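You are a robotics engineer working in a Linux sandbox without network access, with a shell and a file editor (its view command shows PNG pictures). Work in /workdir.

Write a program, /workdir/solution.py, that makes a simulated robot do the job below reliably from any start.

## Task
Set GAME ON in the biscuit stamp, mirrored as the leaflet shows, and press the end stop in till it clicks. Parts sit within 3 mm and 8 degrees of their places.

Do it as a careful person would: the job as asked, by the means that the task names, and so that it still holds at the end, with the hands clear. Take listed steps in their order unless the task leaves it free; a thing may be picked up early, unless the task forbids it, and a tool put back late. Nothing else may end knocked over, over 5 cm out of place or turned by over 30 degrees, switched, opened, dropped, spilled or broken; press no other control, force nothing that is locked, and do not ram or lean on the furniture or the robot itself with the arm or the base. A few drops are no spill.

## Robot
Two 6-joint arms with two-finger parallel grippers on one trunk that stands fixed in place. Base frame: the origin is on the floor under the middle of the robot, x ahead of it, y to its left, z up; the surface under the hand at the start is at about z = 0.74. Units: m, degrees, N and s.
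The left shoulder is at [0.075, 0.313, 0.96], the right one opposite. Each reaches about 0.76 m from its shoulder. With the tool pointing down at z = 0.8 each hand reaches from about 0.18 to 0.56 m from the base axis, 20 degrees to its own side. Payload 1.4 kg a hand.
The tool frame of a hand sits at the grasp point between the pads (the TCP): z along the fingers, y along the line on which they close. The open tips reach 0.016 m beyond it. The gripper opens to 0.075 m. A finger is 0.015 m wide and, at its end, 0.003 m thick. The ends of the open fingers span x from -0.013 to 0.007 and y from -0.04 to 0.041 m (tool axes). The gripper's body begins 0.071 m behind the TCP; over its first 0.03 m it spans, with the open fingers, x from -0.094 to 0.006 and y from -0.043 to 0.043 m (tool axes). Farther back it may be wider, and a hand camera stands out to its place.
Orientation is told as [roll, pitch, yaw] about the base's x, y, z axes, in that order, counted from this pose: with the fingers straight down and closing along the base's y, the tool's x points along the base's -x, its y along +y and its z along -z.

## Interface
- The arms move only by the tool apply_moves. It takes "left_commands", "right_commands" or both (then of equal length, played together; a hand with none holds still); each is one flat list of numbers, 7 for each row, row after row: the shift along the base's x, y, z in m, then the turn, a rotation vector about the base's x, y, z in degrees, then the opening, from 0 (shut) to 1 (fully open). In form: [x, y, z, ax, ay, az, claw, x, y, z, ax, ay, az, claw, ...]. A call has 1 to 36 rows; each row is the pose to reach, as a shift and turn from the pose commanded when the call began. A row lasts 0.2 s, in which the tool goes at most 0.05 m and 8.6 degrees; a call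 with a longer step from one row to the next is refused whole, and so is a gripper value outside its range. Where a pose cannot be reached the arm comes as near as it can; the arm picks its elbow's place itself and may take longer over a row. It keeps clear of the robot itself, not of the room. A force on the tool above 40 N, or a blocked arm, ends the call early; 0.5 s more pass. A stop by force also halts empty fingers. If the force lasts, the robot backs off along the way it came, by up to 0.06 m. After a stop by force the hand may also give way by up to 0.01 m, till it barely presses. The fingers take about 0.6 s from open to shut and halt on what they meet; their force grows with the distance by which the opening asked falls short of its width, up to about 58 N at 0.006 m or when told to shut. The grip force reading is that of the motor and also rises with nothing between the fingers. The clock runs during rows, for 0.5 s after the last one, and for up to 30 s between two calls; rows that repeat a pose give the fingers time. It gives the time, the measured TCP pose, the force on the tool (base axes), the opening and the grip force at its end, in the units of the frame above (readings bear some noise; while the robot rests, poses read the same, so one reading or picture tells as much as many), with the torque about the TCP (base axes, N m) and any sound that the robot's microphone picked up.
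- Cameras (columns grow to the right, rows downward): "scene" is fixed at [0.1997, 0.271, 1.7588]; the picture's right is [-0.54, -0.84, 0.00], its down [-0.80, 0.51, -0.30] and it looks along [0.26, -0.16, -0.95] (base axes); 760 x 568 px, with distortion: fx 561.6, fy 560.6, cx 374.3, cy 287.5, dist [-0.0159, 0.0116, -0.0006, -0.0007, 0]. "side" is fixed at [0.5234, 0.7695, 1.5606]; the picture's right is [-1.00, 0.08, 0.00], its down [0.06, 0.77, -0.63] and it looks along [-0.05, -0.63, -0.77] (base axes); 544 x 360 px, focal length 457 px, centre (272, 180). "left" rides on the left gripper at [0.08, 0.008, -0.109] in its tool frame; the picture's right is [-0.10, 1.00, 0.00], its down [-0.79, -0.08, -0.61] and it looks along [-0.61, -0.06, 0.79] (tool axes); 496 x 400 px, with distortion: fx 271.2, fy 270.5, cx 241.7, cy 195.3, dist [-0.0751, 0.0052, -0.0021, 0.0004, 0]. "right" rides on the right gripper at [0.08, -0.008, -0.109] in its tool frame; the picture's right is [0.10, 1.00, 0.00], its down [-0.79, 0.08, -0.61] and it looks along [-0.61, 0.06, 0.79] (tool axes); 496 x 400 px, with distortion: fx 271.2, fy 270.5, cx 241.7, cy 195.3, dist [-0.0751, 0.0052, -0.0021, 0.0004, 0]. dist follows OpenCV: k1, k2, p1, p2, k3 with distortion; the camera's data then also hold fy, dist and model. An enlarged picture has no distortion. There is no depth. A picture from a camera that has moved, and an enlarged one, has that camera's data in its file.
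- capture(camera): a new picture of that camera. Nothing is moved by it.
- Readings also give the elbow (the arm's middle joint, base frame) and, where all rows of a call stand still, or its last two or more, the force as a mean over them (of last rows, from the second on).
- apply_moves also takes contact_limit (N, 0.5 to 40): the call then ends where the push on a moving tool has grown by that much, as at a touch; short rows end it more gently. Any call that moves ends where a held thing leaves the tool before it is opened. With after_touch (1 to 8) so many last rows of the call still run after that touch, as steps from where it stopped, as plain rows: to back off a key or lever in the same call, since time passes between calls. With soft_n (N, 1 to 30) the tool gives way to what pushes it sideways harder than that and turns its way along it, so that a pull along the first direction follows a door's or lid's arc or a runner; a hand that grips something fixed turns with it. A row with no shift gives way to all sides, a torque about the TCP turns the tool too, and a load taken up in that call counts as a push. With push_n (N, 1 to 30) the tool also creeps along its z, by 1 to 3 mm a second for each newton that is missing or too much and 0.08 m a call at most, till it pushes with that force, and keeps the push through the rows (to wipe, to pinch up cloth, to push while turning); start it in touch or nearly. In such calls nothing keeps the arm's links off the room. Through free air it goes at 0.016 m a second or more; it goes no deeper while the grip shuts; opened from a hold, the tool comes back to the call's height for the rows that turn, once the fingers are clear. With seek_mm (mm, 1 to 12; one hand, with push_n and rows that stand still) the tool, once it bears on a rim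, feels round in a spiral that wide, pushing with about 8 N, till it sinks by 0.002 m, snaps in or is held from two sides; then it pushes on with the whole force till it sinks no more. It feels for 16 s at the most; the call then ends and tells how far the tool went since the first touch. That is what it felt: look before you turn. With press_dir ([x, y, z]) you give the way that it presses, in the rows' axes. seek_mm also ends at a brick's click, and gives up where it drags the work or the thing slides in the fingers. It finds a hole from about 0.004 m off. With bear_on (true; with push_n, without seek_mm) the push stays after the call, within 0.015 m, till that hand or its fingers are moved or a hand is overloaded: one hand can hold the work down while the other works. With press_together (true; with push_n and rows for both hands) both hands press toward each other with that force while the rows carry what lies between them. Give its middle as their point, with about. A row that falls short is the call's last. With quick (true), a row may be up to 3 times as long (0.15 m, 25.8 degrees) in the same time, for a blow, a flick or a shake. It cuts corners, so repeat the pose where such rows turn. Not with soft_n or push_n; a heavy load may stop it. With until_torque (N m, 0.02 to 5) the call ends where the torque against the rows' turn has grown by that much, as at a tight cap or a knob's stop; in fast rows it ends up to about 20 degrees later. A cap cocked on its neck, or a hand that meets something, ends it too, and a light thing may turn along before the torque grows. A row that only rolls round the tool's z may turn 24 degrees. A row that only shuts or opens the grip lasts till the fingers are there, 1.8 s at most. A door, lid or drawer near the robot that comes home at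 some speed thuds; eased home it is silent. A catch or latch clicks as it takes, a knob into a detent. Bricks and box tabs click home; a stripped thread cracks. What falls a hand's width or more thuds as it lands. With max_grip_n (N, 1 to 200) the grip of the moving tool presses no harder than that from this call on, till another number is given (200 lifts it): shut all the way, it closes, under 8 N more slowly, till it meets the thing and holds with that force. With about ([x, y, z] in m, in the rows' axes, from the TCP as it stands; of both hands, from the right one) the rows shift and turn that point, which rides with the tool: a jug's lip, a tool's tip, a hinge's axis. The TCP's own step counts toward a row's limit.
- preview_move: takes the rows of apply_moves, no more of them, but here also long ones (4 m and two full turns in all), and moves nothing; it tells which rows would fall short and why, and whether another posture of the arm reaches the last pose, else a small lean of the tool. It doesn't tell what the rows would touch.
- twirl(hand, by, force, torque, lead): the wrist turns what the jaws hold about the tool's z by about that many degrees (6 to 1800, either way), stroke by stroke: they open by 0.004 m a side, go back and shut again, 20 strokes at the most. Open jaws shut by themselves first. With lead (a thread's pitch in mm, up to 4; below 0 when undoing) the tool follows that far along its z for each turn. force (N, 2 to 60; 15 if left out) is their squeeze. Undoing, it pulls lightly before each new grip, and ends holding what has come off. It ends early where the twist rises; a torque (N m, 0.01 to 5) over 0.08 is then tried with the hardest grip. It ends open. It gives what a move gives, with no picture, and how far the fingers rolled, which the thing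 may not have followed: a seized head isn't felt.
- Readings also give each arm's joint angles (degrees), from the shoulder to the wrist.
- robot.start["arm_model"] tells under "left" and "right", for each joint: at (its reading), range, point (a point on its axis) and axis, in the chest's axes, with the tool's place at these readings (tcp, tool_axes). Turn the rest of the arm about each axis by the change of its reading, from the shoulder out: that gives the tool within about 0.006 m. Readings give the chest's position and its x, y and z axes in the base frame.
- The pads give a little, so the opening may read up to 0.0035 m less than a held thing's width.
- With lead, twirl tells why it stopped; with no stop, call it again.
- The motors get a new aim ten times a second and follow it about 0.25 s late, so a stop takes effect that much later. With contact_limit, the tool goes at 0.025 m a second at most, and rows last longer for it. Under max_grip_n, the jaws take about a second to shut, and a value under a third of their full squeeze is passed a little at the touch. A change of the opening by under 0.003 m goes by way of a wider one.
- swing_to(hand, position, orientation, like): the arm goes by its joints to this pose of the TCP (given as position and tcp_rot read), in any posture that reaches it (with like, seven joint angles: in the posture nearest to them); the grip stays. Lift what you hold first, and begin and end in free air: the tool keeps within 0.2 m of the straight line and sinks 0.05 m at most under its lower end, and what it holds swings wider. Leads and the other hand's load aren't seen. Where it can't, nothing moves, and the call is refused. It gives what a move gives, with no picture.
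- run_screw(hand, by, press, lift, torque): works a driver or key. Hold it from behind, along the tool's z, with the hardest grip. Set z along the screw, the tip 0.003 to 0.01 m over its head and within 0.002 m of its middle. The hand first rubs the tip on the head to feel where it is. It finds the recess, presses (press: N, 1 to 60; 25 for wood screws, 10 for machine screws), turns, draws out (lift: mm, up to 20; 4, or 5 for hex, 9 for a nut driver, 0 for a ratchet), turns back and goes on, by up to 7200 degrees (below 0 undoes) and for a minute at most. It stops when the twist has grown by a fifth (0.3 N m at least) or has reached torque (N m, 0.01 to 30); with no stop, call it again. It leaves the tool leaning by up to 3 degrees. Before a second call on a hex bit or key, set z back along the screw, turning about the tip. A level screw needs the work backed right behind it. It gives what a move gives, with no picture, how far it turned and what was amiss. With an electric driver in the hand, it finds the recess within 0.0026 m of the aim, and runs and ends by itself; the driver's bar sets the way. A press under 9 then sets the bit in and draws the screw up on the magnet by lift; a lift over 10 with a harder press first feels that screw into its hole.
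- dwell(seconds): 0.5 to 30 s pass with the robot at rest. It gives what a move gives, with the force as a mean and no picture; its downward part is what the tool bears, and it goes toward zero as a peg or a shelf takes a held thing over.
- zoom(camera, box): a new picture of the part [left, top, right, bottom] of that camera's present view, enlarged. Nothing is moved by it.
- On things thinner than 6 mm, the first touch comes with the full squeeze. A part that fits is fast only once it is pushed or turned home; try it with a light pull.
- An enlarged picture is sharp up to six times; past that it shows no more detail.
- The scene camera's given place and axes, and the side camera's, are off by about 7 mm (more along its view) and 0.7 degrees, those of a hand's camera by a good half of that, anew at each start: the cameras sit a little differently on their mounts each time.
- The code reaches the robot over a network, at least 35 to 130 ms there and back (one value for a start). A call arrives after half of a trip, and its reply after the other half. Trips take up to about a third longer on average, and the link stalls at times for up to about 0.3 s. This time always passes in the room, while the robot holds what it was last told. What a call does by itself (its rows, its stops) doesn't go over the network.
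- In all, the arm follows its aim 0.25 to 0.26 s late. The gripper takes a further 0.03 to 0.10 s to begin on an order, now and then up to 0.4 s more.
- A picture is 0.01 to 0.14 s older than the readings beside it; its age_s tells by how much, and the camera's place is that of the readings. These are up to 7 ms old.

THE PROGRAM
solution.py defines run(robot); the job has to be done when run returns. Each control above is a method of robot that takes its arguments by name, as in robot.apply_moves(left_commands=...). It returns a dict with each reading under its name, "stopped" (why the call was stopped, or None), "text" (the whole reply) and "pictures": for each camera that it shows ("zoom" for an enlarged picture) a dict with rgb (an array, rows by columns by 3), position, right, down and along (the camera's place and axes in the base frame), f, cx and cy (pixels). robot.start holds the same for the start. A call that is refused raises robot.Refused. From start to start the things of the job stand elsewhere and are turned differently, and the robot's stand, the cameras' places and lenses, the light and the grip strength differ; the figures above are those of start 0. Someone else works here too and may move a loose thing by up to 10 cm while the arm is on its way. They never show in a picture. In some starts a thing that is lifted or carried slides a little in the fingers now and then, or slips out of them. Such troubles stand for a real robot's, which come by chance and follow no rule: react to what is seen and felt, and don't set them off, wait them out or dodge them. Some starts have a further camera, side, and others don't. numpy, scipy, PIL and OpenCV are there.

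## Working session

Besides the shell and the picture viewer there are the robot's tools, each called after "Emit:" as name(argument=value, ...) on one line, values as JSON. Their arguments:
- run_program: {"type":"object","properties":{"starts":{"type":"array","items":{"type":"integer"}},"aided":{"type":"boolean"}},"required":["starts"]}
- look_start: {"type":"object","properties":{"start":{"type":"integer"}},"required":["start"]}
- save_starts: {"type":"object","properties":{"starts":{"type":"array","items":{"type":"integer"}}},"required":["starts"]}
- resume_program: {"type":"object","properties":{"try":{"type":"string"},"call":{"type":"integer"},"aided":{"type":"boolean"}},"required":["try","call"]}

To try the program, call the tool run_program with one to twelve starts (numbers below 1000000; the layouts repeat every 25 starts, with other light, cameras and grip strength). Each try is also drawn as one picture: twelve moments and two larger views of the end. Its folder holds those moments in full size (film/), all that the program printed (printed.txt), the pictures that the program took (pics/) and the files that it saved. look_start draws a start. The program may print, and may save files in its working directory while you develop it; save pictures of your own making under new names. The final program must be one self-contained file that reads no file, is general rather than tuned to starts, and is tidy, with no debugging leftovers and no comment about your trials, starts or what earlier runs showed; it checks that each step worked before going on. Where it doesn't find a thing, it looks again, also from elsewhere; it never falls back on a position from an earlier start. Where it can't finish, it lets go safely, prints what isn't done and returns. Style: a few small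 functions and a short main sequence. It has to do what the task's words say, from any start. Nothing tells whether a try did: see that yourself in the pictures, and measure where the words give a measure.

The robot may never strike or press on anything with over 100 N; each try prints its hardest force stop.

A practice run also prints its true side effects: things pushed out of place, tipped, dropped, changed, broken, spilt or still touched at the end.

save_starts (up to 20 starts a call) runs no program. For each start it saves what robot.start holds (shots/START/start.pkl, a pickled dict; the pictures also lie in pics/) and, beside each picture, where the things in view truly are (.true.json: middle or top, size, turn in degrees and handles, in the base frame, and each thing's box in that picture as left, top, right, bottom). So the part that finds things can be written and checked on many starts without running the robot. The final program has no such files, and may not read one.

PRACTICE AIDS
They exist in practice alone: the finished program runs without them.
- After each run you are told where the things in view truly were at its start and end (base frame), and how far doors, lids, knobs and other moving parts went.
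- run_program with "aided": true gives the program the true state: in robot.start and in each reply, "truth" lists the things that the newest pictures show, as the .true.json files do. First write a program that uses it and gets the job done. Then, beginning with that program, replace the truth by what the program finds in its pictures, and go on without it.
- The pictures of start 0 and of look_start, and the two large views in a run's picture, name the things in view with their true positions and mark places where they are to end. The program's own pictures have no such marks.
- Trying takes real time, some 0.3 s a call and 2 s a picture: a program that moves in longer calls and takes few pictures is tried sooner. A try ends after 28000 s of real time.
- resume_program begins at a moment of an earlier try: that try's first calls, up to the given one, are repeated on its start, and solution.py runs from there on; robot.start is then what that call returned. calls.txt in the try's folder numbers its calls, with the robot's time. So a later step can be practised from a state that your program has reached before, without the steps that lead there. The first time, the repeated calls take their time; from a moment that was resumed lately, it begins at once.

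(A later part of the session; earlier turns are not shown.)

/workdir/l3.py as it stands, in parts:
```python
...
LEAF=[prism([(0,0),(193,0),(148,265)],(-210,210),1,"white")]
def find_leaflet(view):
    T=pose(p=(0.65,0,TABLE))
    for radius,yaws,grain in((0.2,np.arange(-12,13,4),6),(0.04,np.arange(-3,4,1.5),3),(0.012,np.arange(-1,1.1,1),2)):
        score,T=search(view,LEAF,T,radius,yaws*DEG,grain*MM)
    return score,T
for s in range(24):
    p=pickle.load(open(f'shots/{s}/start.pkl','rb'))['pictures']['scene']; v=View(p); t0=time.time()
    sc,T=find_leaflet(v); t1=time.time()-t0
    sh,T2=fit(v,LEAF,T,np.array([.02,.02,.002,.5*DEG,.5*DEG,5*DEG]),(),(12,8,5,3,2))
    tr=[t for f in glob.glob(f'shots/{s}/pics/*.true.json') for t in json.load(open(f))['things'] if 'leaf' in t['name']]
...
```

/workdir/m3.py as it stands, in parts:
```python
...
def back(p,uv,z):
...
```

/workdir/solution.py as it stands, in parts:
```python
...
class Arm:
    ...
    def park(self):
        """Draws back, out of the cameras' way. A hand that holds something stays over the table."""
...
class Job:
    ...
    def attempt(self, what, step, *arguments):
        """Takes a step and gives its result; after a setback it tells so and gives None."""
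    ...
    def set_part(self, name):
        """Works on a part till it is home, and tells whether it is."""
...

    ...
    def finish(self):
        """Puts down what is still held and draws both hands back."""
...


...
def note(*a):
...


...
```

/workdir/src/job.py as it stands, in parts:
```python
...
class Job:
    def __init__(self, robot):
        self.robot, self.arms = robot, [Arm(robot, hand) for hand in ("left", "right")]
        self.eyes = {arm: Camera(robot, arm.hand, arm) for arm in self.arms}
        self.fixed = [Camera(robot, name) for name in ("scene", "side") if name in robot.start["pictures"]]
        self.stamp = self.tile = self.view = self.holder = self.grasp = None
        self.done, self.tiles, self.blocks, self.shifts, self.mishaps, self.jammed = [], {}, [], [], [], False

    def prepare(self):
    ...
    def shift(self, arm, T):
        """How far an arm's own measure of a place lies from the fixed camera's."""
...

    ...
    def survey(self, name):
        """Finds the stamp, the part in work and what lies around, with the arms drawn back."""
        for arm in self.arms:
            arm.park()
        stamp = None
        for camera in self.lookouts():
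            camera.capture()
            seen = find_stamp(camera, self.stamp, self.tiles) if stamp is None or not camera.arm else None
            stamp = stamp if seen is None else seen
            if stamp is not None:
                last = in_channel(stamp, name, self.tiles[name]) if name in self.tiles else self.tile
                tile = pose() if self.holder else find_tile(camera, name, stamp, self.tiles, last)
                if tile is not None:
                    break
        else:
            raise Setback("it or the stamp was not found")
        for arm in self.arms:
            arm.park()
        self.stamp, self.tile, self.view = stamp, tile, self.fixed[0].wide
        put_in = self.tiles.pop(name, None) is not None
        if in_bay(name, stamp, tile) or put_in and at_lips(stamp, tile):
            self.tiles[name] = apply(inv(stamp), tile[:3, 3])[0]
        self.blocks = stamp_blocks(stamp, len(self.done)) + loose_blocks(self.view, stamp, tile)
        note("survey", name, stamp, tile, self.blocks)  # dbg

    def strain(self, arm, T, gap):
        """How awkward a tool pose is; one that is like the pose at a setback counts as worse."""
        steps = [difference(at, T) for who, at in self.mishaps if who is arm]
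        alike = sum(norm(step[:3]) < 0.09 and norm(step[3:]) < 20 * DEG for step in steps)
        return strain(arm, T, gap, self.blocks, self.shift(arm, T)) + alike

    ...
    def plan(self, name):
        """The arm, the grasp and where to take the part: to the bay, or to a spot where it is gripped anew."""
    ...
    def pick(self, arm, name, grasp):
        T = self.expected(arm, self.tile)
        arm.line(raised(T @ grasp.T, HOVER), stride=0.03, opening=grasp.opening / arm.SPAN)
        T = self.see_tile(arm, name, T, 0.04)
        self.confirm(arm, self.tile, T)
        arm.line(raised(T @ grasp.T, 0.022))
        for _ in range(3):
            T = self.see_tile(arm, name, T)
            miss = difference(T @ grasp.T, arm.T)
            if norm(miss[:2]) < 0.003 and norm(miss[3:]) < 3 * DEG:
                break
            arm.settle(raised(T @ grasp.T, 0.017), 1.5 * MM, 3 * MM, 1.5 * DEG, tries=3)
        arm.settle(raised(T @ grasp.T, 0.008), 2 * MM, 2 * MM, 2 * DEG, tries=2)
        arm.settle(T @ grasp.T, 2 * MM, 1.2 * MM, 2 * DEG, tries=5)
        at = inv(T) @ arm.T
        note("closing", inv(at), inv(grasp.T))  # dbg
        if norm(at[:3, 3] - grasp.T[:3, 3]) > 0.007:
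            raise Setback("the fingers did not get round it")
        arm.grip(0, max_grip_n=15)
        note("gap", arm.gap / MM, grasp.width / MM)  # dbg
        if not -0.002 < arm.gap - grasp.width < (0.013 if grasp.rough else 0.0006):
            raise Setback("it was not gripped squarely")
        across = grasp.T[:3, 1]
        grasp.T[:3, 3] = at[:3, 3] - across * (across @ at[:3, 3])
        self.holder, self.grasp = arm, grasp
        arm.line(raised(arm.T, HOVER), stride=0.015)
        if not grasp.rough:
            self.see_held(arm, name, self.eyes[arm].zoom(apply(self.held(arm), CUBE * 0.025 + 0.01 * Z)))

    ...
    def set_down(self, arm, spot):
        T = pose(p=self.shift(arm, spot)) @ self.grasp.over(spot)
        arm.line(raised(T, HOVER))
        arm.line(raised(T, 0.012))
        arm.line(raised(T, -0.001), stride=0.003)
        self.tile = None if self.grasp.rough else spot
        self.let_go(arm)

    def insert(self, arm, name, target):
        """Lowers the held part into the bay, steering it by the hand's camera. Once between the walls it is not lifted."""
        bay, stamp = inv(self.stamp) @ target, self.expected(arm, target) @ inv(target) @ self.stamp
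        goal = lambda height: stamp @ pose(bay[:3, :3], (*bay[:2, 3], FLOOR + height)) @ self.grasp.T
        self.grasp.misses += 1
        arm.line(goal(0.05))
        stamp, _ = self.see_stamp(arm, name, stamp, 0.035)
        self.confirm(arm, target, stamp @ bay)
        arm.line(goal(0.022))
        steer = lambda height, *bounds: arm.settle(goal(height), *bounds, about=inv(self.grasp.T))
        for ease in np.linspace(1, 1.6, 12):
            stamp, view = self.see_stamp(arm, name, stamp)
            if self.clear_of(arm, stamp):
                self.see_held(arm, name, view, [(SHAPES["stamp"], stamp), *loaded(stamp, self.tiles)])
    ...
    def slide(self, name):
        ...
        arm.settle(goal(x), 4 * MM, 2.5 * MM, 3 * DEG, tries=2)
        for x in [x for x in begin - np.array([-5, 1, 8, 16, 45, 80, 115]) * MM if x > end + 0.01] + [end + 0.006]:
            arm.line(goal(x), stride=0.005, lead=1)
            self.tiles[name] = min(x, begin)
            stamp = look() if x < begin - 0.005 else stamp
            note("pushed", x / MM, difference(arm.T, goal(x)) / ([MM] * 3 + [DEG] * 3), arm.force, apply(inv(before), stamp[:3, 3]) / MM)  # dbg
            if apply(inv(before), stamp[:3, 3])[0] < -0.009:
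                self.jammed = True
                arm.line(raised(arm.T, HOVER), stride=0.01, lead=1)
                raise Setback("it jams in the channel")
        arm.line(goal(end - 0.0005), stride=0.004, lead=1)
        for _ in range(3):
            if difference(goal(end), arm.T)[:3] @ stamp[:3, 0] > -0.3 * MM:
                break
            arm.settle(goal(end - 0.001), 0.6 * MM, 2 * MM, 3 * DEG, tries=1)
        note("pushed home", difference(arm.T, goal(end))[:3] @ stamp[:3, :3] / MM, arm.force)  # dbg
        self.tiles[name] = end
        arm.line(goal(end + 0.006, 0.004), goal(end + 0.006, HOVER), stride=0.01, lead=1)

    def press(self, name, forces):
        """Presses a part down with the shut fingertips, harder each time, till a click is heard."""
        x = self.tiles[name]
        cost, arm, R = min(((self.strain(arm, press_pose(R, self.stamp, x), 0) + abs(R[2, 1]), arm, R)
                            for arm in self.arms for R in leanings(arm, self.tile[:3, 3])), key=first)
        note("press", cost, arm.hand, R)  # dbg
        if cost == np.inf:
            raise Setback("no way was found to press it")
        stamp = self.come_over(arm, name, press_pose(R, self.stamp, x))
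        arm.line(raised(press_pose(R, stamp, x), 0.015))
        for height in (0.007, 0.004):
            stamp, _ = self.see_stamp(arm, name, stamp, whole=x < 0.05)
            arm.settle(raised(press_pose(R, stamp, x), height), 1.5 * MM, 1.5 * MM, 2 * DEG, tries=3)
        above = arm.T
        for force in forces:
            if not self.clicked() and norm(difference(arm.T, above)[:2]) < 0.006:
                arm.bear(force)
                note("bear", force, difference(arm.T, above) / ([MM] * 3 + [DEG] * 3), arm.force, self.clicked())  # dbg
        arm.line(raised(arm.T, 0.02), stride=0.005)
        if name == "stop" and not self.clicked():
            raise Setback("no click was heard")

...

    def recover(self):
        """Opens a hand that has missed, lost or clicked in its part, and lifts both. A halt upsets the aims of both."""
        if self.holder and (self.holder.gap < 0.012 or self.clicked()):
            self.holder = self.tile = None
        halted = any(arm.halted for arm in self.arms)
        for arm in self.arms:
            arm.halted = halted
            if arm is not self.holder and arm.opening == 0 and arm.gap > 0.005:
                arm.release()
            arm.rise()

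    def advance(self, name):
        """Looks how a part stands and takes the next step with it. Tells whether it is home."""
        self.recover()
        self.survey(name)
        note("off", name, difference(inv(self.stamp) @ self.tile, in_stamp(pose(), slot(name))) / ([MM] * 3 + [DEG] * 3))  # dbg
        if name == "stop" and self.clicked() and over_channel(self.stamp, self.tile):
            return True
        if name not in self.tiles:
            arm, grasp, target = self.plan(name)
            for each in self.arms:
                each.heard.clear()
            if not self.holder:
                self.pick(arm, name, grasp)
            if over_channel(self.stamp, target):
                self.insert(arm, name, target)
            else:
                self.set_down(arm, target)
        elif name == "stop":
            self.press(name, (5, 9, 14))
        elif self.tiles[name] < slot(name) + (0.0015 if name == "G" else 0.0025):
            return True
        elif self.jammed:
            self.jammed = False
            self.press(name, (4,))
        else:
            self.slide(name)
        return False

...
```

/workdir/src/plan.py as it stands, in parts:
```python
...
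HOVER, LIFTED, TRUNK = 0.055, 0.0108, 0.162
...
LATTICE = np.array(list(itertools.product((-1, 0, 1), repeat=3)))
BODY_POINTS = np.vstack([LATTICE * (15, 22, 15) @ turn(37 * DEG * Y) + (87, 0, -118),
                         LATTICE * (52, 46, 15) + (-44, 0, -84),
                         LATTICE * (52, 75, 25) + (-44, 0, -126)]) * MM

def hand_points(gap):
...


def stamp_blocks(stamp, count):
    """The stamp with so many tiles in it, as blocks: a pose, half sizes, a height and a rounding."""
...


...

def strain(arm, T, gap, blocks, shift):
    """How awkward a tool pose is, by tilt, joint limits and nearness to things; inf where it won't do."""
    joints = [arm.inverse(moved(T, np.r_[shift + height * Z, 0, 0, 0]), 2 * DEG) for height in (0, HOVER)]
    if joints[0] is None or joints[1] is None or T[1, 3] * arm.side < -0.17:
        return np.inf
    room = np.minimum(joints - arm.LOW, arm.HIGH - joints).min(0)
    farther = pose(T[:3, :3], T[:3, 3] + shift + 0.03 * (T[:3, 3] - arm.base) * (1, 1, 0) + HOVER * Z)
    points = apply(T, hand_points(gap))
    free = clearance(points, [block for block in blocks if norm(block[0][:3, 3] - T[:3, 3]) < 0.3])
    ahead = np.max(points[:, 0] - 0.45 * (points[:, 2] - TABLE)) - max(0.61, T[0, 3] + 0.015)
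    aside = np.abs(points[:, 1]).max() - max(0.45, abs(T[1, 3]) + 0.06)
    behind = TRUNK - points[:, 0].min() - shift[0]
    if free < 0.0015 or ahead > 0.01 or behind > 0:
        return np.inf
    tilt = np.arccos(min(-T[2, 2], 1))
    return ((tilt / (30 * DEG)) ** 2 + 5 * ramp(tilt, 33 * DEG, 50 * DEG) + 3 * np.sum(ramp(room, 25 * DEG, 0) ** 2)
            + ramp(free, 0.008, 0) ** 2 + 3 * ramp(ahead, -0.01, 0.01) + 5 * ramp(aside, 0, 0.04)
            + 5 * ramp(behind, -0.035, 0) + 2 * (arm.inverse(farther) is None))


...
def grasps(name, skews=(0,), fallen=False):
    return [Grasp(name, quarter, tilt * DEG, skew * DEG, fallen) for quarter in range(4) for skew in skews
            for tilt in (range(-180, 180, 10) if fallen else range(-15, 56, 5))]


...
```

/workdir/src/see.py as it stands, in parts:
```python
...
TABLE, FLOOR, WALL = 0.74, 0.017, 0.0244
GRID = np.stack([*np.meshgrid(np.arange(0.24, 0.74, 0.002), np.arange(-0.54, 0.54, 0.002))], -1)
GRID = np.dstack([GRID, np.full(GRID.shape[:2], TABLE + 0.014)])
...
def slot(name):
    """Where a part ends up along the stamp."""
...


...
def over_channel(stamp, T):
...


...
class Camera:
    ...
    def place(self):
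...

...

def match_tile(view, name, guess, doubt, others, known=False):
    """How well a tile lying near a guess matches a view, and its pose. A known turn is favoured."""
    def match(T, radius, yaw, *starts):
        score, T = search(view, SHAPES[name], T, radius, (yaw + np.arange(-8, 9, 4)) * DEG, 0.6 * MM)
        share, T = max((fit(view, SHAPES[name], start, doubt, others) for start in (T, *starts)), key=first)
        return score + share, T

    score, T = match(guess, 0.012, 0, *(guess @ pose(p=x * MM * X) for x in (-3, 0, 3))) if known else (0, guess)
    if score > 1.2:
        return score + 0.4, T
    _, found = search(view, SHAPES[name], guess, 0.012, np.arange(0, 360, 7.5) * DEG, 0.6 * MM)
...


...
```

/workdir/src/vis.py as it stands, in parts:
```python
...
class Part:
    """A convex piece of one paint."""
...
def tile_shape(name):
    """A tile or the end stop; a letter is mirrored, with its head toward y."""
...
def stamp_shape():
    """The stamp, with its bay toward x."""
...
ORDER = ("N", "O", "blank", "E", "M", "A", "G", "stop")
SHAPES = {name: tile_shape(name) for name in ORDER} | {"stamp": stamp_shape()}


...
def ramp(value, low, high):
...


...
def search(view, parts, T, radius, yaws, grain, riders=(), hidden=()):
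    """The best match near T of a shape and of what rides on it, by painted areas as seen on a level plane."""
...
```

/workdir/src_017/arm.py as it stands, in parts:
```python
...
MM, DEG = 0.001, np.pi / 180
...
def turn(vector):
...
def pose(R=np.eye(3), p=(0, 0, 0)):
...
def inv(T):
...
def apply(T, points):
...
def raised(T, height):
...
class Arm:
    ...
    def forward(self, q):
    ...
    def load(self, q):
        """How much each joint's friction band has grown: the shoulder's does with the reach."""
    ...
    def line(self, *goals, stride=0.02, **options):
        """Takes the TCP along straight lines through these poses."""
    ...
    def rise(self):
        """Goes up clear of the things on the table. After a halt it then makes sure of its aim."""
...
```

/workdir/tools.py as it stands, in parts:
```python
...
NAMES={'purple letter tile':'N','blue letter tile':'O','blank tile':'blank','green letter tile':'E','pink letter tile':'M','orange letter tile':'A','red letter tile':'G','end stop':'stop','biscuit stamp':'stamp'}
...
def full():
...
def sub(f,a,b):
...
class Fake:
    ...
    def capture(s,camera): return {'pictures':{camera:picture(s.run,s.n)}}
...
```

```bash
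cd /workdir && python3 lg.py 019_start18 520 575 moves plan see_tile closing gap survey SETBACK see_held | cut -c1-190; echo; python3 lg.py 019_start23 10 75 plan see_tile closing gap survey SETBACK see_held see_stamp miss | cut -c1-190; echo; python3 lg.py 019_start13 485 520 plan see_tile closing gap survey SETBACK see_held tile fallen| cut -c1-190
```

```text
   521 r t=1048 rows=4 cmd=[-12.9 5.9 -18.7] p=[491.5 -173.9 789.0] F=[-5.2 -1.7 0.6] gap=0.1  
   522 r t=1049 rows=4 cmd=[1.5 7.2 2.2] p=[493.9 -167.3 793.3] F=[-4.7 -2.1 0.4] gap=0.1  
   523 r t=1051 rows=4 cmd=[1.8 8.1 -1.6] p=[493.0 -158.9 792.2] F=[-4.7 -1.5 1.4] gap=0.1  
   525 r t=1053 rows=4 cmd=[-1.5 12.9 -1.5] p=[493.7 -148.9 791.6] F=[-2.0 -0.6 0.5] gap=0.1  
   527 r t=1054 rows=4 cmd=[-4.1 1.6 -4.9] p=[489.1 -144.3 784.7] F=[-6.1 -1.9 0.2] gap=0.1  
   529 r t=1057 rows=4 cmd=[10.9 9.6 22.3] p=[489.8 -138.4 787.0] F=[0.3 -1.1 -2.3] gap=0.1  
   530 r t=1059 rows=9 cmd=[-6.0 -10.6 54.4] p=[487.6 -145.2 838.7] F=[-0.1 -0.4 -2.1] gap=0.1  
   531 r t=1066 rows=30 cmd=[-284.4 -176.6 71.6] p=[216.9 -324.0 928.0] F=[1.9 0.7 1.1] gap=0.1  
534 survey G <493.7 -98.6 740.0|-0.0 -0.7 -90.3> <493.6 -145.1 757.6|-0.0 -0.5 -90.1> [22]
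537 survey stop <493.7 -98.6 740.0|-0.0 -0.7 -90.3> <525.8 -470.9 739.1|0.0 0.1 15.1> [22]
537 plan stop 3.22 right <-0.9 -0.0 27.6|180.0 10.0 180.0> 0.00 <493.3 -169.5 761.4|0.0 0.7 89.7> True
   538 r t=1081 rows=36 cmd=[270.9 -107.4 -88.2] p=[480.1 -431.8 844.7] F=[-4.9 1.9 -0.5] gap=32.0  
   539 r t=1084 rows=12 cmd=[50.5 -20.4 -23.8] p=[531.8 -451.5 822.5] F=[-5.0 1.1 -0.1] gap=32.0  
540 see_tile stop 0.72 <530.3 -458.5 741.2|-0.8 -0.4 14.8> <17.1 -6.5 79.6|179.0 -9.4 -179.3> 0.90
   541 r t=1086 rows=5 cmd=[-8.4 -13.4 -35.0] p=[526.3 -458.7 786.8] F=[2.6 -0.1 0.8] gap=32.0  
542 see_tile stop 0.78 <526.4 -462.4 741.2|-0.8 -0.4 14.3> <8.6 -3.4 44.8|179.4 -9.4 -179.5> 0.93
   543 r t=1088 rows=3 cmd=[-1.2 -3.5 0.0] p=[524.7 -462.0 786.0] F=[0.7 0.0 0.9] gap=32.0  
544 see_tile stop 0.76 <525.9 -462.5 741.1|-1.0 -0.3 14.2> <6.5 -0.6 44.5|179.2 -9.4 -179.6> 0.93
   545 r t=1089 rows=3 cmd=[-0.3 0.0 -9.3] p=[523.2 -461.9 773.3] F=[3.3 -1.0 0.4] gap=32.0  
   546 r t=1090 rows=3 cmd=[6.0 -2.0 16.6] p=[521.7 -461.4 772.0] F=[5.2 -2.2 -1.6] gap=32.0  
   547 r t=1092 rows=3 cmd=[0.4 -0.1 -6.3] p=[524.3 -462.3 767.6] F=[6.5 -2.4 -0.3] gap=32.0  
547 closing <3.3 -0.2 26.4|180.0 -10.2 180.0> <3.9 0.0 27.3|180.0 -10.0 180.0>
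   548 r t=1093 rows=2 cmd=[0.0 0.0 0.0] p=[524.2 -462.4 767.7] F=[4.8 -0.9 0.0] gap=29.5  
548 gap 29.50 17.80
548 SETBACK stop it was not gripped squarely
   549 r t=1094 rows=3 cmd=[-2.1 2.6 -7.5] p=[524.2 -462.3 766.8] F=[6.4 -1.8 0.4] gap=29.5  
   550 r t=1095 rows=2 cmd=[0.0 0.0 0.0] p=[523.4 -462.2 766.6] F=[-1.5 0.4 -1.2] gap=41.9  
   551 r t=1097 rows=7 cmd=[0.3 -0.1 70.4] p=[520.9 -461.2 823.6] F=[-0.5 -0.3 -1.2] gap=41.9  
   552 r t=1105 rows=36 cmd=[-258.3 115.1 66.0] p=[272.5 -349.1 909.8] F=[3.0 -1.1 0.9] gap=41.9  
   553 r t=1108 rows=8 cmd=[-58.8 28.1 17.1] p=[215.2 -322.7 928.6] F=[1.5 -1.7 1.6] gap=41.9  
556 survey stop <493.7 -98.6 740.0|-0.0 -0.7 -90.3> <525.9 -472.0 738.8|0.0 0.2 16.5> [22]
556 plan stop 3.78 right <0.0 4.3 27.4|180.0 30.0 90.0> 0.00 <350.0 0.0 740.0|0.0 -0.0 160.0> False
   557 r t=1121 rows=35 cmd=[320.7 -132.8 -102.6] p=[527.5 -454.2 831.0] F=[-6.2 0.4 0.1] gap=38.9  
558 see_tile stop 0.99 <531.4 -460.0 746.0|1.0 -2.5 13.5> <36.5 1.0 77.1|-149.3 0.0 93.5> 0.72
   559 r t=1123 rows=5 cmd=[-4.0 -1.2 -37.4] p=[528.0 -455.8 798.8] F=[-0.3 0.4 1.3] gap=38.9  
560 see_tile stop 0.95 <527.4 -461.8 746.1|1.0 -3.1 13.3> <20.6 -4.3 48.7|-149.9 0.4 90.6> 0.94
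   561 r t=1125 rows=3 cmd=[-5.3 -1.6 -9.5] p=[523.4 -458.2 789.6] F=[0.6 0.4 2.4] gap=38.9  
   562 r t=1126 rows=3 cmd=[0.4 0.3 -0.0] p=[523.4 -458.1 789.4] F=[-0.7 -0.3 1.0] gap=38.9  
   563 r t=1127 rows=3 cmd=[1.6 -0.1 0.2] p=[522.9 -457.6 786.7] F=[-2.5 0.6 1.4] gap=38.9  
564 see_tile stop 0.91 <526.2 -462.1 746.1|1.2 -3.5 13.5> <14.9 0.4 38.2|-150.2 0.9 89.9> 0.96
   565 r t=1129 rows=3 cmd=[-2.0 0.2 -5.4] p=[525.0 -458.0 784.2] F=[-2.7 1.1 1.5] gap=38.9  
   566 r t=1130 rows=3 cmd=[-2.4 -4.0 -1.7] p=[524.5 -458.7 783.6] F=[-0.8 1.2 2.1] gap=38.9  
   567 r t=1131 rows=3 cmd=[-1.0 0.3 -9.8] p=[522.1 -458.2 772.6] F=[-1.3 0.6 1.4] gap=38.9  
   568 r t=1133 rows=3 cmd=[2.2 -0.6 0.4] p=[521.9 -458.3 771.2] F=[-1.2 0.7 1.1] gap=38.9  
   569 r t=1134 rows=3 cmd=[8.0 -1.8 22.8] p=[524.8 -458.6 773.6] F=[2.2 -0.3 -1.3] gap=38.9  
569 closing <9.9 -0.6 25.9|-150.2 0.9 90.2> <9.8 0.0 26.3|-150.0 0.0 90.0>
   570 r t=1136 rows=2 cmd=[0.0 0.0 0.0] p=[525.0 -458.7 773.8] F=[4.1 -0.2 0.5] gap=24.1  
570 gap 24.10 24.00
   571 r t=1138 rows=6 cmd=[2.7 3.5 59.5] p=[522.9 -456.5 824.3] F=[0.3 0.5 -2.9] gap=24.1  
572 see_held stop 0.82 <9.2 0.1 24.9|-150.2 0.0 90.2> [-0.8 0.1 -1.0 -0.0 -0.2 0.2]
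   573 r t=1146 rows=36 cmd=[-146.9 394.4 -21.8] p=[378.3 -73.7 824.3] F=[-3.3 -2.8 0.5] gap=24.1  
   574 r t=1149 rows=11 cmd=[-45.2 107.5 -2.1] p=[341.4 38.8 824.3] F=[-3.3 -3.8 0.0] gap=24.1  
   575 r t=1150 rows=5 cmd=[-4.5 -2.9 -48.3] p=[339.7 40.5 781.3] F=[0.2 -0.4 1.2] gap=24.1  

11 survey N <411.5 96.4 740.0|0.1 0.0 0.7> <549.7 105.5 739.6|0.0 0.4 100.2> [27]
11 plan N 1.20 left <0.0 4.0 21.6|180.0 20.0 90.0> 0.00 <482.7 97.2 760.5|0.1 0.0 0.7> True
14 see_tile N 0.79 <556.1 106.4 741.6|-0.9 -0.0 98.7> <18.6 2.2 81.2|-161.1 0.3 91.7> 0.86
16 see_tile N 0.89 <555.2 108.6 742.3|-1.2 0.1 99.2> <14.1 1.3 45.4|-160.7 0.2 89.5> 0.84
22 closing <3.5 -1.0 21.7|-160.4 -0.3 89.4> <6.9 0.0 27.2|-160.0 0.0 90.0>
23 gap 19.80 20.00
25 see_held N 0.92 <4.9 -0.2 20.8|-160.8 -0.0 89.8> [1.3 -0.2 -0.9 0.0 -0.8 -0.2]
27 see_stamp 0.88 <420.0 98.2 739.0|-0.9 -3.5 -0.9>
29 see_stamp 0.91 <417.9 96.0 739.6|-0.7 -3.4 -1.1>
29 see_held N 0.96 <4.9 -0.2 20.8|-160.8 -0.0 89.8> [0.0 -0.0 -0.0 0.0 0.0 0.0]
29 SETBACK N it cannot reach the bay as it is held
33 survey N <411.6 96.4 740.0|0.0 -0.0 0.7> <0.0 0.0 0.0|0.0 -0.0 0.0> [28]
33 plan N 2.43 left <0.2 2.2 21.3|179.9 19.2 89.8> 0.00 <320.0 -10.0 740.0|0.0 -0.0 0.0> False
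44 survey N <411.6 96.4 740.0|0.1 -0.0 0.7> <329.2 -3.4 737.3|0.1 -1.0 2.3> [27]
44 plan N 0.26 left <0.5 0.0 28.6|180.0 10.0 180.0> 0.00 <482.7 97.2 760.5|0.1 -0.0 0.7> True
47 see_tile N 0.57 <330.9 -6.4 742.5|-1.2 -2.6 0.2> <20.3 -1.9 82.2|178.7 -8.7 -177.6> 0.82
49 see_tile N 0.92 <329.0 -6.9 742.8|-1.2 -2.8 0.3> <10.8 -1.3 47.5|179.9 -9.7 179.8> 0.83
51 see_tile N 0.88 <328.6 -7.1 742.8|-1.3 -2.9 0.3> <6.4 -1.0 43.6|179.5 -9.3 179.9> 0.85
54 closing <5.5 1.2 28.0|-179.8 -10.1 -180.0> <3.9 0.0 27.3|180.0 -10.0 180.0>
55 gap 21.40 22.00
57 see_held N 0.83 <5.2 -0.1 27.2|-180.0 -10.0 179.9> [-0.2 -0.1 -0.8 -0.0 0.0 -0.1]
59 see_stamp 0.93 <418.6 100.8 738.4|-0.0 -2.5 -1.0>
61 see_stamp 0.88 <417.5 99.6 739.6|-0.1 -3.0 -1.0>
61 see_held N 0.91 <5.2 -0.1 27.2|-180.0 -10.0 179.9> [-0.0 0.0 -0.0 0.0 0.0 0.0]
61 miss [-1.1 0.0 13.5 0.1 0.9 -0.2] 16.96
64 see_stamp 0.96 <416.2 98.9 738.0|-0.2 -3.0 -1.1>
64 see_held N 0.86 <5.2 -0.1 27.2|-180.0 -10.0 179.9> [0.0 -0.0 0.0 0.0 0.0 0.0]
64 miss [0.7 1.1 9.2 0.5 0.7 -0.1] 12.65
66 see_stamp 0.81 <415.5 98.3 737.8|-0.3 -3.0 -1.2>
66 miss [1.2 1.0 3.4 0.5 0.9 -0.3] 6.86
69 see_stamp 0.88 <415.8 98.5 737.8|-0.4 -3.0 -1.1>
69 miss [-0.7 -0.5 -1.7 0.2 1.5 -0.5] 1.80

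485 tile scene A 0.40 <308.0 214.0 740.0|0.0 -0.0 0.0>
486 tile scene A 0.40 <678.0 -10.0 740.0|0.0 -0.0 0.0>
486 fallen scene A 0.51 <423.1 -70.8 764.1|-1.5 0.3 11.5>
486 fallen scene A 0.10 <298.0 214.0 750.0|0.0 90.0 0.0>
486 fallen scene A 0.27 <690.5 4.4 755.1|104.2 0.0 -97.2>
486 survey A <398.9 -73.1 740.0|-0.6 -0.8 10.7> <425.2 -68.3 757.3|-0.7 -0.7 11.6> [22]
489 tile scene G 1.44 <309.1 230.6 738.8|-0.1 0.0 114.3>
489 fallen scene G 0.40 <308.7 216.0 749.6|-5.5 74.6 107.6>
489 survey G <398.8 -73.1 740.0|-0.6 -0.7 10.7> <309.1 230.6 738.8|-0.1 0.0 114.3> [21]
489 plan G 2.26 left <-0.0 -1.7 27.0|180.0 -0.0 90.0> 0.00 <350.0 10.0 740.0|0.0 -0.0 0.0> False
491 see_tile G 0.76 <309.1 235.7 737.0|-0.7 -0.4 114.1> <2.4 5.3 87.6|179.6 0.5 90.7> 0.77
493 see_tile G 0.99 <308.9 236.5 736.5|-0.9 -0.6 114.4> <4.3 2.3 50.4|-179.7 0.5 89.5> 0.82
495 see_tile G 0.99 <308.8 236.3 736.5|-1.0 -0.6 114.5> <1.2 -0.6 44.2|179.5 -0.2 89.5> 0.83
497 closing <1.2 0.1 27.1|179.0 -0.5 90.3> <1.0 0.0 26.8|180.0 -0.0 90.0>
498 gap 19.50 20.00
500 see_held G 0.98 <2.0 -0.2 26.4|179.1 -0.1 89.9> [0.3 -0.2 -0.6 0.1 -0.9 -0.1]
   502 l t=1134 rows=6 cmd=[-1.3 5.9 -51.0] p=[351.8 4.5 782.9] F=[0.7 0.1 0.0] gap=0.0 stopped in row 6 (left hand): the held thing left the tool; the commanded pose is now the measured one
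502 SETBACK G the left arm stopped: stopped in row 6 (left hand): the held thing left the tool; the commanded pose is now the measured one
512 tile scene G 1.57 <342.7 6.9 739.1|-0.1 -0.1 -6.3>
512 fallen scene G 0.80 <340.2 -7.1 754.5|93.6 3.3 171.9>
512 survey G <398.9 -73.1 740.0|-0.6 -0.8 10.7> <342.7 6.9 739.1|-0.1 -0.1 -6.3> [21]
512 plan G 0.26 right <-1.3 0.0 27.9|180.0 10.0 180.0> 0.00 <468.5 -59.7 761.4|-0.6 -0.8 10.7> True
515 see_tile G 0.66 <346.4 7.5 737.4|-2.0 -0.3 -7.1> <10.8 2.1 88.0|177.7 -9.7 -179.2> 0.88
517 see_tile G 0.86 <346.7 9.1 737.5|-1.9 -0.4 -7.1> <6.1 5.7 48.1|-179.6 -9.5 -180.0> 0.87
520 see_tile G 0.89 <346.6 9.3 737.4|-1.9 -0.3 -7.0> <7.0 0.0 42.5|179.8 -10.2 -179.6> 0.86
```

```bash
cd /workdir && python3 - <<'E'
from tools import sub
sub('arm','''    def inverse(self, T, margin=0.0):
        """The joint angles for a tool pose, or None if it is out of reach."""
''','''    def angles(self, T):
        """The joint angles for a tool pose, whatever their limits. If it is too far off, the arm stretches toward it."""
''')
sub('arm','''        if not abs(a - b) < c < a + b:
            return None
        bend = np.arccos((c * c - a * a - b * b) / (2 * a * b))
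''','''        bend = np.arccos(np.clip((c * c - a * a - b * b) / (2 * a * b), -1, np.cos(12 * DEG)))
''')
sub('arm','''        q = np.array([heading, shoulder, elbow, pitch - shoulder - elbow,
                      -np.arcsin(np.clip(R[1, 2], -1, 1)), np.arctan2(R[1, 0], R[1, 1])])
        return q if np.all(q > self.LOW + margin) and np.all(q < self.HIGH - margin) else None
''','''        return np.array([heading, shoulder, elbow, pitch - shoulder - elbow,
                         -np.arcsin(np.clip(R[1, 2], -1, 1)), np.arctan2(R[1, 0], R[1, 1])])

    def inverse(self, T, margin=0.0):
        """The joint angles for a tool pose, or None if it is out of reach."""
        q = self.angles(T)
        return q if np.all(q > self.LOW + margin) and np.all(q < self.HIGH - margin) else None

    def nearest(self, T):
        """A pose within reach that comes near to T."""
        return self.forward(np.clip(self.angles(T), self.LOW - 3.5 * DEG, self.HIGH + 3.5 * DEG))
''')
sub('arm','[100, 112, 80, -6, 80, 112]','[100, 112, 80, -7, 80, 112]')
sub('arm','''    def grip(self, gap''','''    def lift(self, height, stride=0.015, **options):
        """Goes straight up, or as nearly so as the joints allow."""
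        self.line(self.nearest(raised(self.T, height)), stride=stride, **options)

    def travel(self, goal, **options):
        """Goes to a pose through free air. Far ahead, where the leaflet stands, it goes straight in and out."""
        ways = [self.nearest(pose(T[:3, :3], (0.57, *T[1:3, 3]))) for T in (self.T, goal) if T[0, 3] > 0.63]
        self.line(*ways, goal, **options)

    def grip(self, gap''')
sub('arm','''                self.line(raised(self.T, 0.83 - self.T[2, 3]), stride=0.015)
        if self.halted:
''','''                self.lift(0.83 - self.T[2, 3])
        if self.halted:
''')
sub('arm','''            self.line(raised(self.T, max(0.83 - self.T[2, 3], 0)), rest, stride=0.03, rest=0)''',
'''            self.rise()
            self.travel(rest, stride=0.03, rest=0)''')
E
grep -n "halted" src/*.py
```

```text
src/arm.py:77:        self.opening, self.halted, self.heard = 1.0, False, set()
src/arm.py:142:                self.aim, self.way, self.halted = self.q.copy(), np.zeros(6), True
src/arm.py:248:        self.aim, self.way, self.halted = self.inverse(pose(DOWN, position)), np.zeros(6), False
src/arm.py:256:        if self.halted:
src/job.py:339:        halted = any(arm.halted for arm in self.arms)
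src/job.py:341:            arm.halted = halted
```

```bash
cd /workdir && python3 - <<'E'
from tools import sub
sub('job','arm.line(raised(T @ grasp.T, HOVER), stride=0.03, opening','arm.travel(raised(T @ grasp.T, HOVER), stride=0.03, opening')
sub('job','arm.line(raised(arm.T, HOVER), stride=0.015)','arm.lift(HOVER)')
sub('job','''        arm.line(raised(T, HOVER))
''','''        arm.travel(raised(T, HOVER))
''')
sub('job','arm.line(goal(0.05))','arm.travel(goal(0.05))')
sub('job','arm.line(raised(arm.T, HOVER), stride=0.01, lead=1)','arm.lift(HOVER, 0.01, lead=1)')
sub('job','arm.line(raised(arm.T, 0.02), stride=0.005)','arm.lift(0.02, 0.005)')
sub('job','''        arm.line(goal(end + 0.006, 0.004), goal(end + 0.006, HOVER), stride=0.01, lead=1)''',
'''        self.pushes += 1
        arm.line(goal(end + 0.006, 0.004), arm.nearest(goal(end + 0.006, HOVER)), stride=0.01, lead=1)''')
sub('job','''        elif self.tiles[name] < slot(name) + (0.0015 if name == "G" else 0.0025):''','''        elif self.is_home(name):''')
sub('job','''    def recover(self):''','''    def is_home(self, name):
        """Whether a tile stands at its place. The next tile takes it along, so the last is judged most strictly.
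        Once it has been pushed home twice it gets more leeway, as a shadow can mislead the camera."""
        leeway = (0.0015, 0.0025) if name == "G" else (0.0025, 0.008)
        return self.tiles[name] < slot(name) + leeway[self.pushes > 1]

    def recover(self):''')
sub('job','''        self.tile = None
        if any(self.attempt''','''        self.tile, self.pushes = None, 0
        if any(self.attempt''')
sub('job','''        self.stamp = self.tile = self.view = self.holder = self.grasp = None
        self.done, self.tiles, self.blocks, self.shifts, self.mishaps, self.jammed = [], {}, [], [], [], False
''','''        self.stamp = self.tile = self.leaflet = self.view = self.holder = self.grasp = None
        self.done, self.tiles, self.blocks, self.shifts, self.mishaps = [], {}, [], [], []
        self.jammed, self.pushes = False, 0
''')
sub('job','''        self.stamp, self.tile, self.view = stamp, tile, self.fixed[0].wide
''','''        self.stamp, self.tile, self.view = stamp, tile, self.fixed[0].wide
        self.leaflet = find_leaflet(self.view) if self.leaflet is None else self.leaflet
''')
sub('job','strain(arm, T, gap, self.blocks, self.shift(arm, T))','strain(arm, T, gap, self.blocks, self.leaflet, self.shift(arm, T))')
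sub('vis','''SHAPES = {name: tile_shape(name) for name in ORDER} | {"stamp": stamp_shape()}
''','''LEAFLET = Part([(x, s * y, z) for x, y, z in ((0, 210, 0), (148, 210, 265), (193, 170, 0)) for s in (-1, 1)], "white")
SHAPES = {name: tile_shape(name) for name in ORDER} | {"stamp": stamp_shape(), "leaflet": [LEAFLET]}
''')
sub('see','np.arange(0.24, 0.74, 0.002)','np.arange(0.24, 0.78, 0.002)')
sub('see','''def match_tile(''','''def find_leaflet(view):
    """The pose of the leaflet's foot edge, with x toward its back."""
    T = pose(p=(0.65, 0, TABLE))
    for radius, yaw, grain in ((0.2, 4, 6), (0.04, 1.5, 3), (0.012, 0.5, 2)):
        _, T = search(view, SHAPES["leaflet"], T, radius, np.arange(-3, 4) * yaw * DEG, grain * MM)
    return T


def match_tile(''')
sub('plan','''BODY_POINTS = np.vstack([LATTICE * (15, 22, 15) @ turn(37 * DEG * Y) + (87, 0, -118),
                         LATTICE * (52, 46, 15) + (-44, 0, -84),
                         LATTICE * (52, 75, 25) + (-44, 0, -126)]) * MM''','''BODY_POINTS = np.vstack([LATTICE * (13, 20, 13) @ turn(37 * DEG * Y) + (87, 0, -118),
                         LATTICE * (52, 46, 15) + (-44, 0, -84),
                         LATTICE * (52, 55, 25) + (-44, 0, -126)]) * MM''')
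sub('plan','def strain(arm, T, gap, blocks, shift):','def strain(arm, T, gap, blocks, leaflet, shift):')
sub('plan','''    ahead = np.max(points[:, 0] - 0.45 * (points[:, 2] - TABLE)) - max(0.61, T[0, 3] + 0.015)
''','''    ahead = -(apply(inv(leaflet), points) @ LEAFLET.planes[:, :3].T + LEAFLET.planes[:, 3]).max(1).min()
''')
sub('plan','3 * ramp(ahead, -0.01, 0.01)','10 * ramp(ahead, -0.03, 0.01)')
sub('plan','range(-15, 56, 5))]','(*range(-15, 56, 5), 52.5))]')
E
cat > t6.py <<'E'
from tools import *
import time,json,glob,sys
from lg import fmt
g=full(); globals().update(g)
class R: pass
for s in map(int,sys.argv[1:]):
    r=R(); r.start=pickle.load(open(f'shots/{s}/start.pkl','rb')); job=Job(r)
    th={}
    for f in glob.glob(f'shots/{s}/pics/*.true.json'):
        for t in json.load(open(f))['things']: th[NAMES.get(t['name'],t['name'])]=pose(turn(t['yaw']*DEG*Z),[*t['centre'][:2],t['foot_top_z'][0]])
    job.stamp=th['stamp']; job.view=job.fixed[0].wide; job.leaflet=find_leaflet(job.view); out=[]; t0=time.time()
    if s==12: job.leaflet[:2,3]+=(.009,.015)
    for k,n in enumerate(ORDER):
        if n not in th: continue
        job.tile=th[n]; job.blocks=stamp_blocks(job.stamp,k)+[(T,(0,0),.025,.017) for m,T in th.items() if m in ORDER[k+1:] or 'letter' in m]
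        rec=[]; g['note']=lambda *a:rec.append(a)
        try:
            arm,gr,T=job.plan(n)
            P=apply(inv(job.leaflet)@job.tile@gr.T,hand_points(gr.opening)); c=(P@LEAFLET.planes[:,:3].T+LEAFLET.planes[:,3]).max(1).min()
            out.append(f"{n}:{arm.hand[0]}{'x' if gr.endwise else 'y'}{np.arccos(-gr.T[2,2])/DEG:.0f}{'s%.0f'%(gr.skew/DEG) if gr.skew else ''}{'' if over_channel(job.stamp,T) else '*'}({rec[-1][2]:.1f}{' L%.0f'%(c/MM) if c<.04 else ''})")
        except Setback as e: out.append(n+':FAIL')
    print(s,' '.join(out),round(time.time()-t0),flush=True)
E
(OMP_NUM_THREADS=1 python3 t6.py $(seq 0 11) > o1.txt &  OMP_NUM_THREADS=1 python3 t6.py $(seq 12 23) > o2.txt; wait); cat o1.txt o2.txt
```

```text
0 N:lx30(2.3) O:lx30(2.3) blank:ly30*(6.6) E:lx30(2.3) M:ly20*(5.1) A:lx30(2.3) G:lx5*(4.4) stop:ry35(6.6) 13
1 N:ry10(0.4) O:ly0(0.0) blank:lx30(2.3) E:ry25(2.9) M:ly0(0.0) A:ry10(0.4) G:ly10(0.2) stop:rx35*(5.2) 8
2 N:ly20(1.2) O:lx30(2.4) blank:ly20(0.9) E:lx15*(2.8) M:ly25*(3.8) A:lx20(1.5) G:ly15(0.5) stop:rx0*(2.5) 10
3 N:rx35(6.7) O:lx0*(2.5) blank:ry25(1.4) E:ry30(2.1) M:rx10(0.6) A:ry0*(2.5) G:ly0*(2.5) stop:ry15(0.6) 13
4 N:rx15(0.8) O:ry5(0.1) blank:ly0*(2.1) E:rx30(2.3) M:ry30(2.0) A:rx5(0.4) G:ly0*(2.1) stop:ry10(0.4) 9
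5 N:ry20(1.0) O:ly15(0.5) blank:lx15(1.6) E:lx52s15*(15.4 L30) M:ly35(4.2) A:rx10(0.5) G:ly15(0.5) stop:ry25(1.4) 7
6 N:ly35(3.9) O:ly15(0.7) blank:ly15(0.5) E:rx0*(2.1) M:ly15(0.5) A:rx5(0.4) G:ry20(1.0) stop:ry10(0.5) 6
7 N:ly20(1.3) O:ly20(1.3) blank:lx30(2.3) E:ry15*(3.0) M:ly20(1.7) A:rx0*(2.6) G:ly20(1.3) stop:ry20(1.2) 7
8 N:ly10(0.2) O:ly15(1.2) blank:ly20(0.9) E:rx15(0.8) M:ly5(0.6) A:ry35(3.9) G:lx30(3.2) stop:ly15(0.5) 4
9 N:rx25(1.9) O:ly15(2.7) blank:ly30(2.0) E:lx30(2.3) M:lx30(2.3) A:ry35(3.9) G:lx15(0.9) stop:ly20(0.9) 6
10 N:ry0(0.0) O:ly30*(3.3) blank:lx15(1.4) E:rx0(0.4) M:lx20*(2.6) A:rx5(0.5) G:lx0(0.3) stop:ry0(0.5) 8
11 N:ry10(1.5) O:ly10(0.5) blank:ly10(0.2) E:ry0(0.0) M:ry0(0.0) A:rx35*(4.6) G:ly0*(2.0) stop:ry15(0.6) 8
12 N:ly30(2.1 L36) O:ry5(0.2) blank:ly10(0.4) E:ry5(0.1) M:lx20(1.2) A:rx25(1.7) G:ly10(0.2) stop:rx55s15*(22.7 L4) 9
13 N:ry15(1.8) O:ry15(0.7) blank:ry25(1.4) E:rx0(2.5) M:lx30(2.4) A:ry15(0.5) G:lx0*(2.2) stop:ry20(0.9) 6
14 N:rx25(4.1 L20) O:ly10(0.4) blank:ry0(0.0) E:ry20*(2.9 L39) M:lx35(4.2) A:ry30*(4.3) G:ry5(0.2) stop:ry30(4.8) 15
15 N:ry35*(4.6) O:ly10(0.3) blank:ly5(0.1) E:rx45*(12.2 L35) M:lx5(1.2) A:rx10*(2.3) G:lx35*(4.6) stop:rx20*(2.7) 16
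16 N:ry25(1.6) O:ly35*(4.8) blank:lx15*(2.7) E:rx10(0.5) M:ly10*(2.5) A:ry10(0.3) G:lx0*(2.3) stop:ry10(0.5) 13
17 N:ry25(1.4) O:lx15*(3.7) blank:rx20(1.5) E:ry20(0.9) M:lx30*(4.2 L36) A:rx20(1.5) G:ly35*(5.5) stop:ry20(0.9) 10
18 N:rx25(1.9 L33) O:ry5(0.2) blank:ry5(0.2) E:rx5(0.5) M:ry5(0.2) A:ry5(0.2) G:ly30*(3.5) stop:ry10(0.7) 6
19 N:ly10(0.4) O:ly10(0.4) blank:lx20(1.5 L37) E:ry10*(2.7) M:lx10(2.9) A:lx25*(3.4 L37) G:ly5(1.3) stop:ly10(0.4) 8
20 N:ry25(2.0 L28) O:ry25(1.4) blank:lx30*(4.8) E:rx0*(3.4) M:ry25(1.4) A:ry25(1.4) G:ry25(1.4) stop:ly20*(4.0) 10
21 N:ry10(0.6) O:ry10(0.6) blank:ly10*(2.7) E:ry40*(9.9) M:ly0*(2.6) A:rx10(1.7) G:ry10(1.5) stop:ry15(0.7) 11
22 N:ly25(1.4) O:ly25(1.4) blank:lx30(2.5) E:ly25(1.4) M:lx20*(3.7) A:lx35(7.7) G:ly25(1.5) stop:rx20*(3.9) 10
23 N:lx20(1.2) O:ly15(0.5) blank:ly30(2.9) E:lx10(0.6) M:ly40*(7.3) A:ly20(0.9) G:ly10(0.2) stop:ry0*(2.2) 8
```

```bash
cd /workdir && python3 - <<'E'
from tools import sub
sub('job','''        self.leaflet = find_leaflet(self.view) if self.leaflet is None else self.leaflet
''','')
sub('job','''        """Calibrates both hand cameras, with the fingertips in front of the table."""''','''        """Calibrates both hand cameras, with the fingertips in front of the table, and finds the leaflet."""''')
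sub('job','''            arm.park()
        return True
''','''            arm.park()
        self.leaflet = find_leaflet(self.fixed[0].capture())
        note("leaflet", self.leaflet)  # dbg
        return True
''')
E
cat > src/exp_stop.py <<'E'


def run(robot):
    job = Job(robot)
    if job.attempt("start", job.prepare):
        print(job.set_part("stop"))
    job.finish()
E
cat src/{arm,vis,see,plan,job,exp_stop,dev}.py > solution.py
```

```text
(no output)
```

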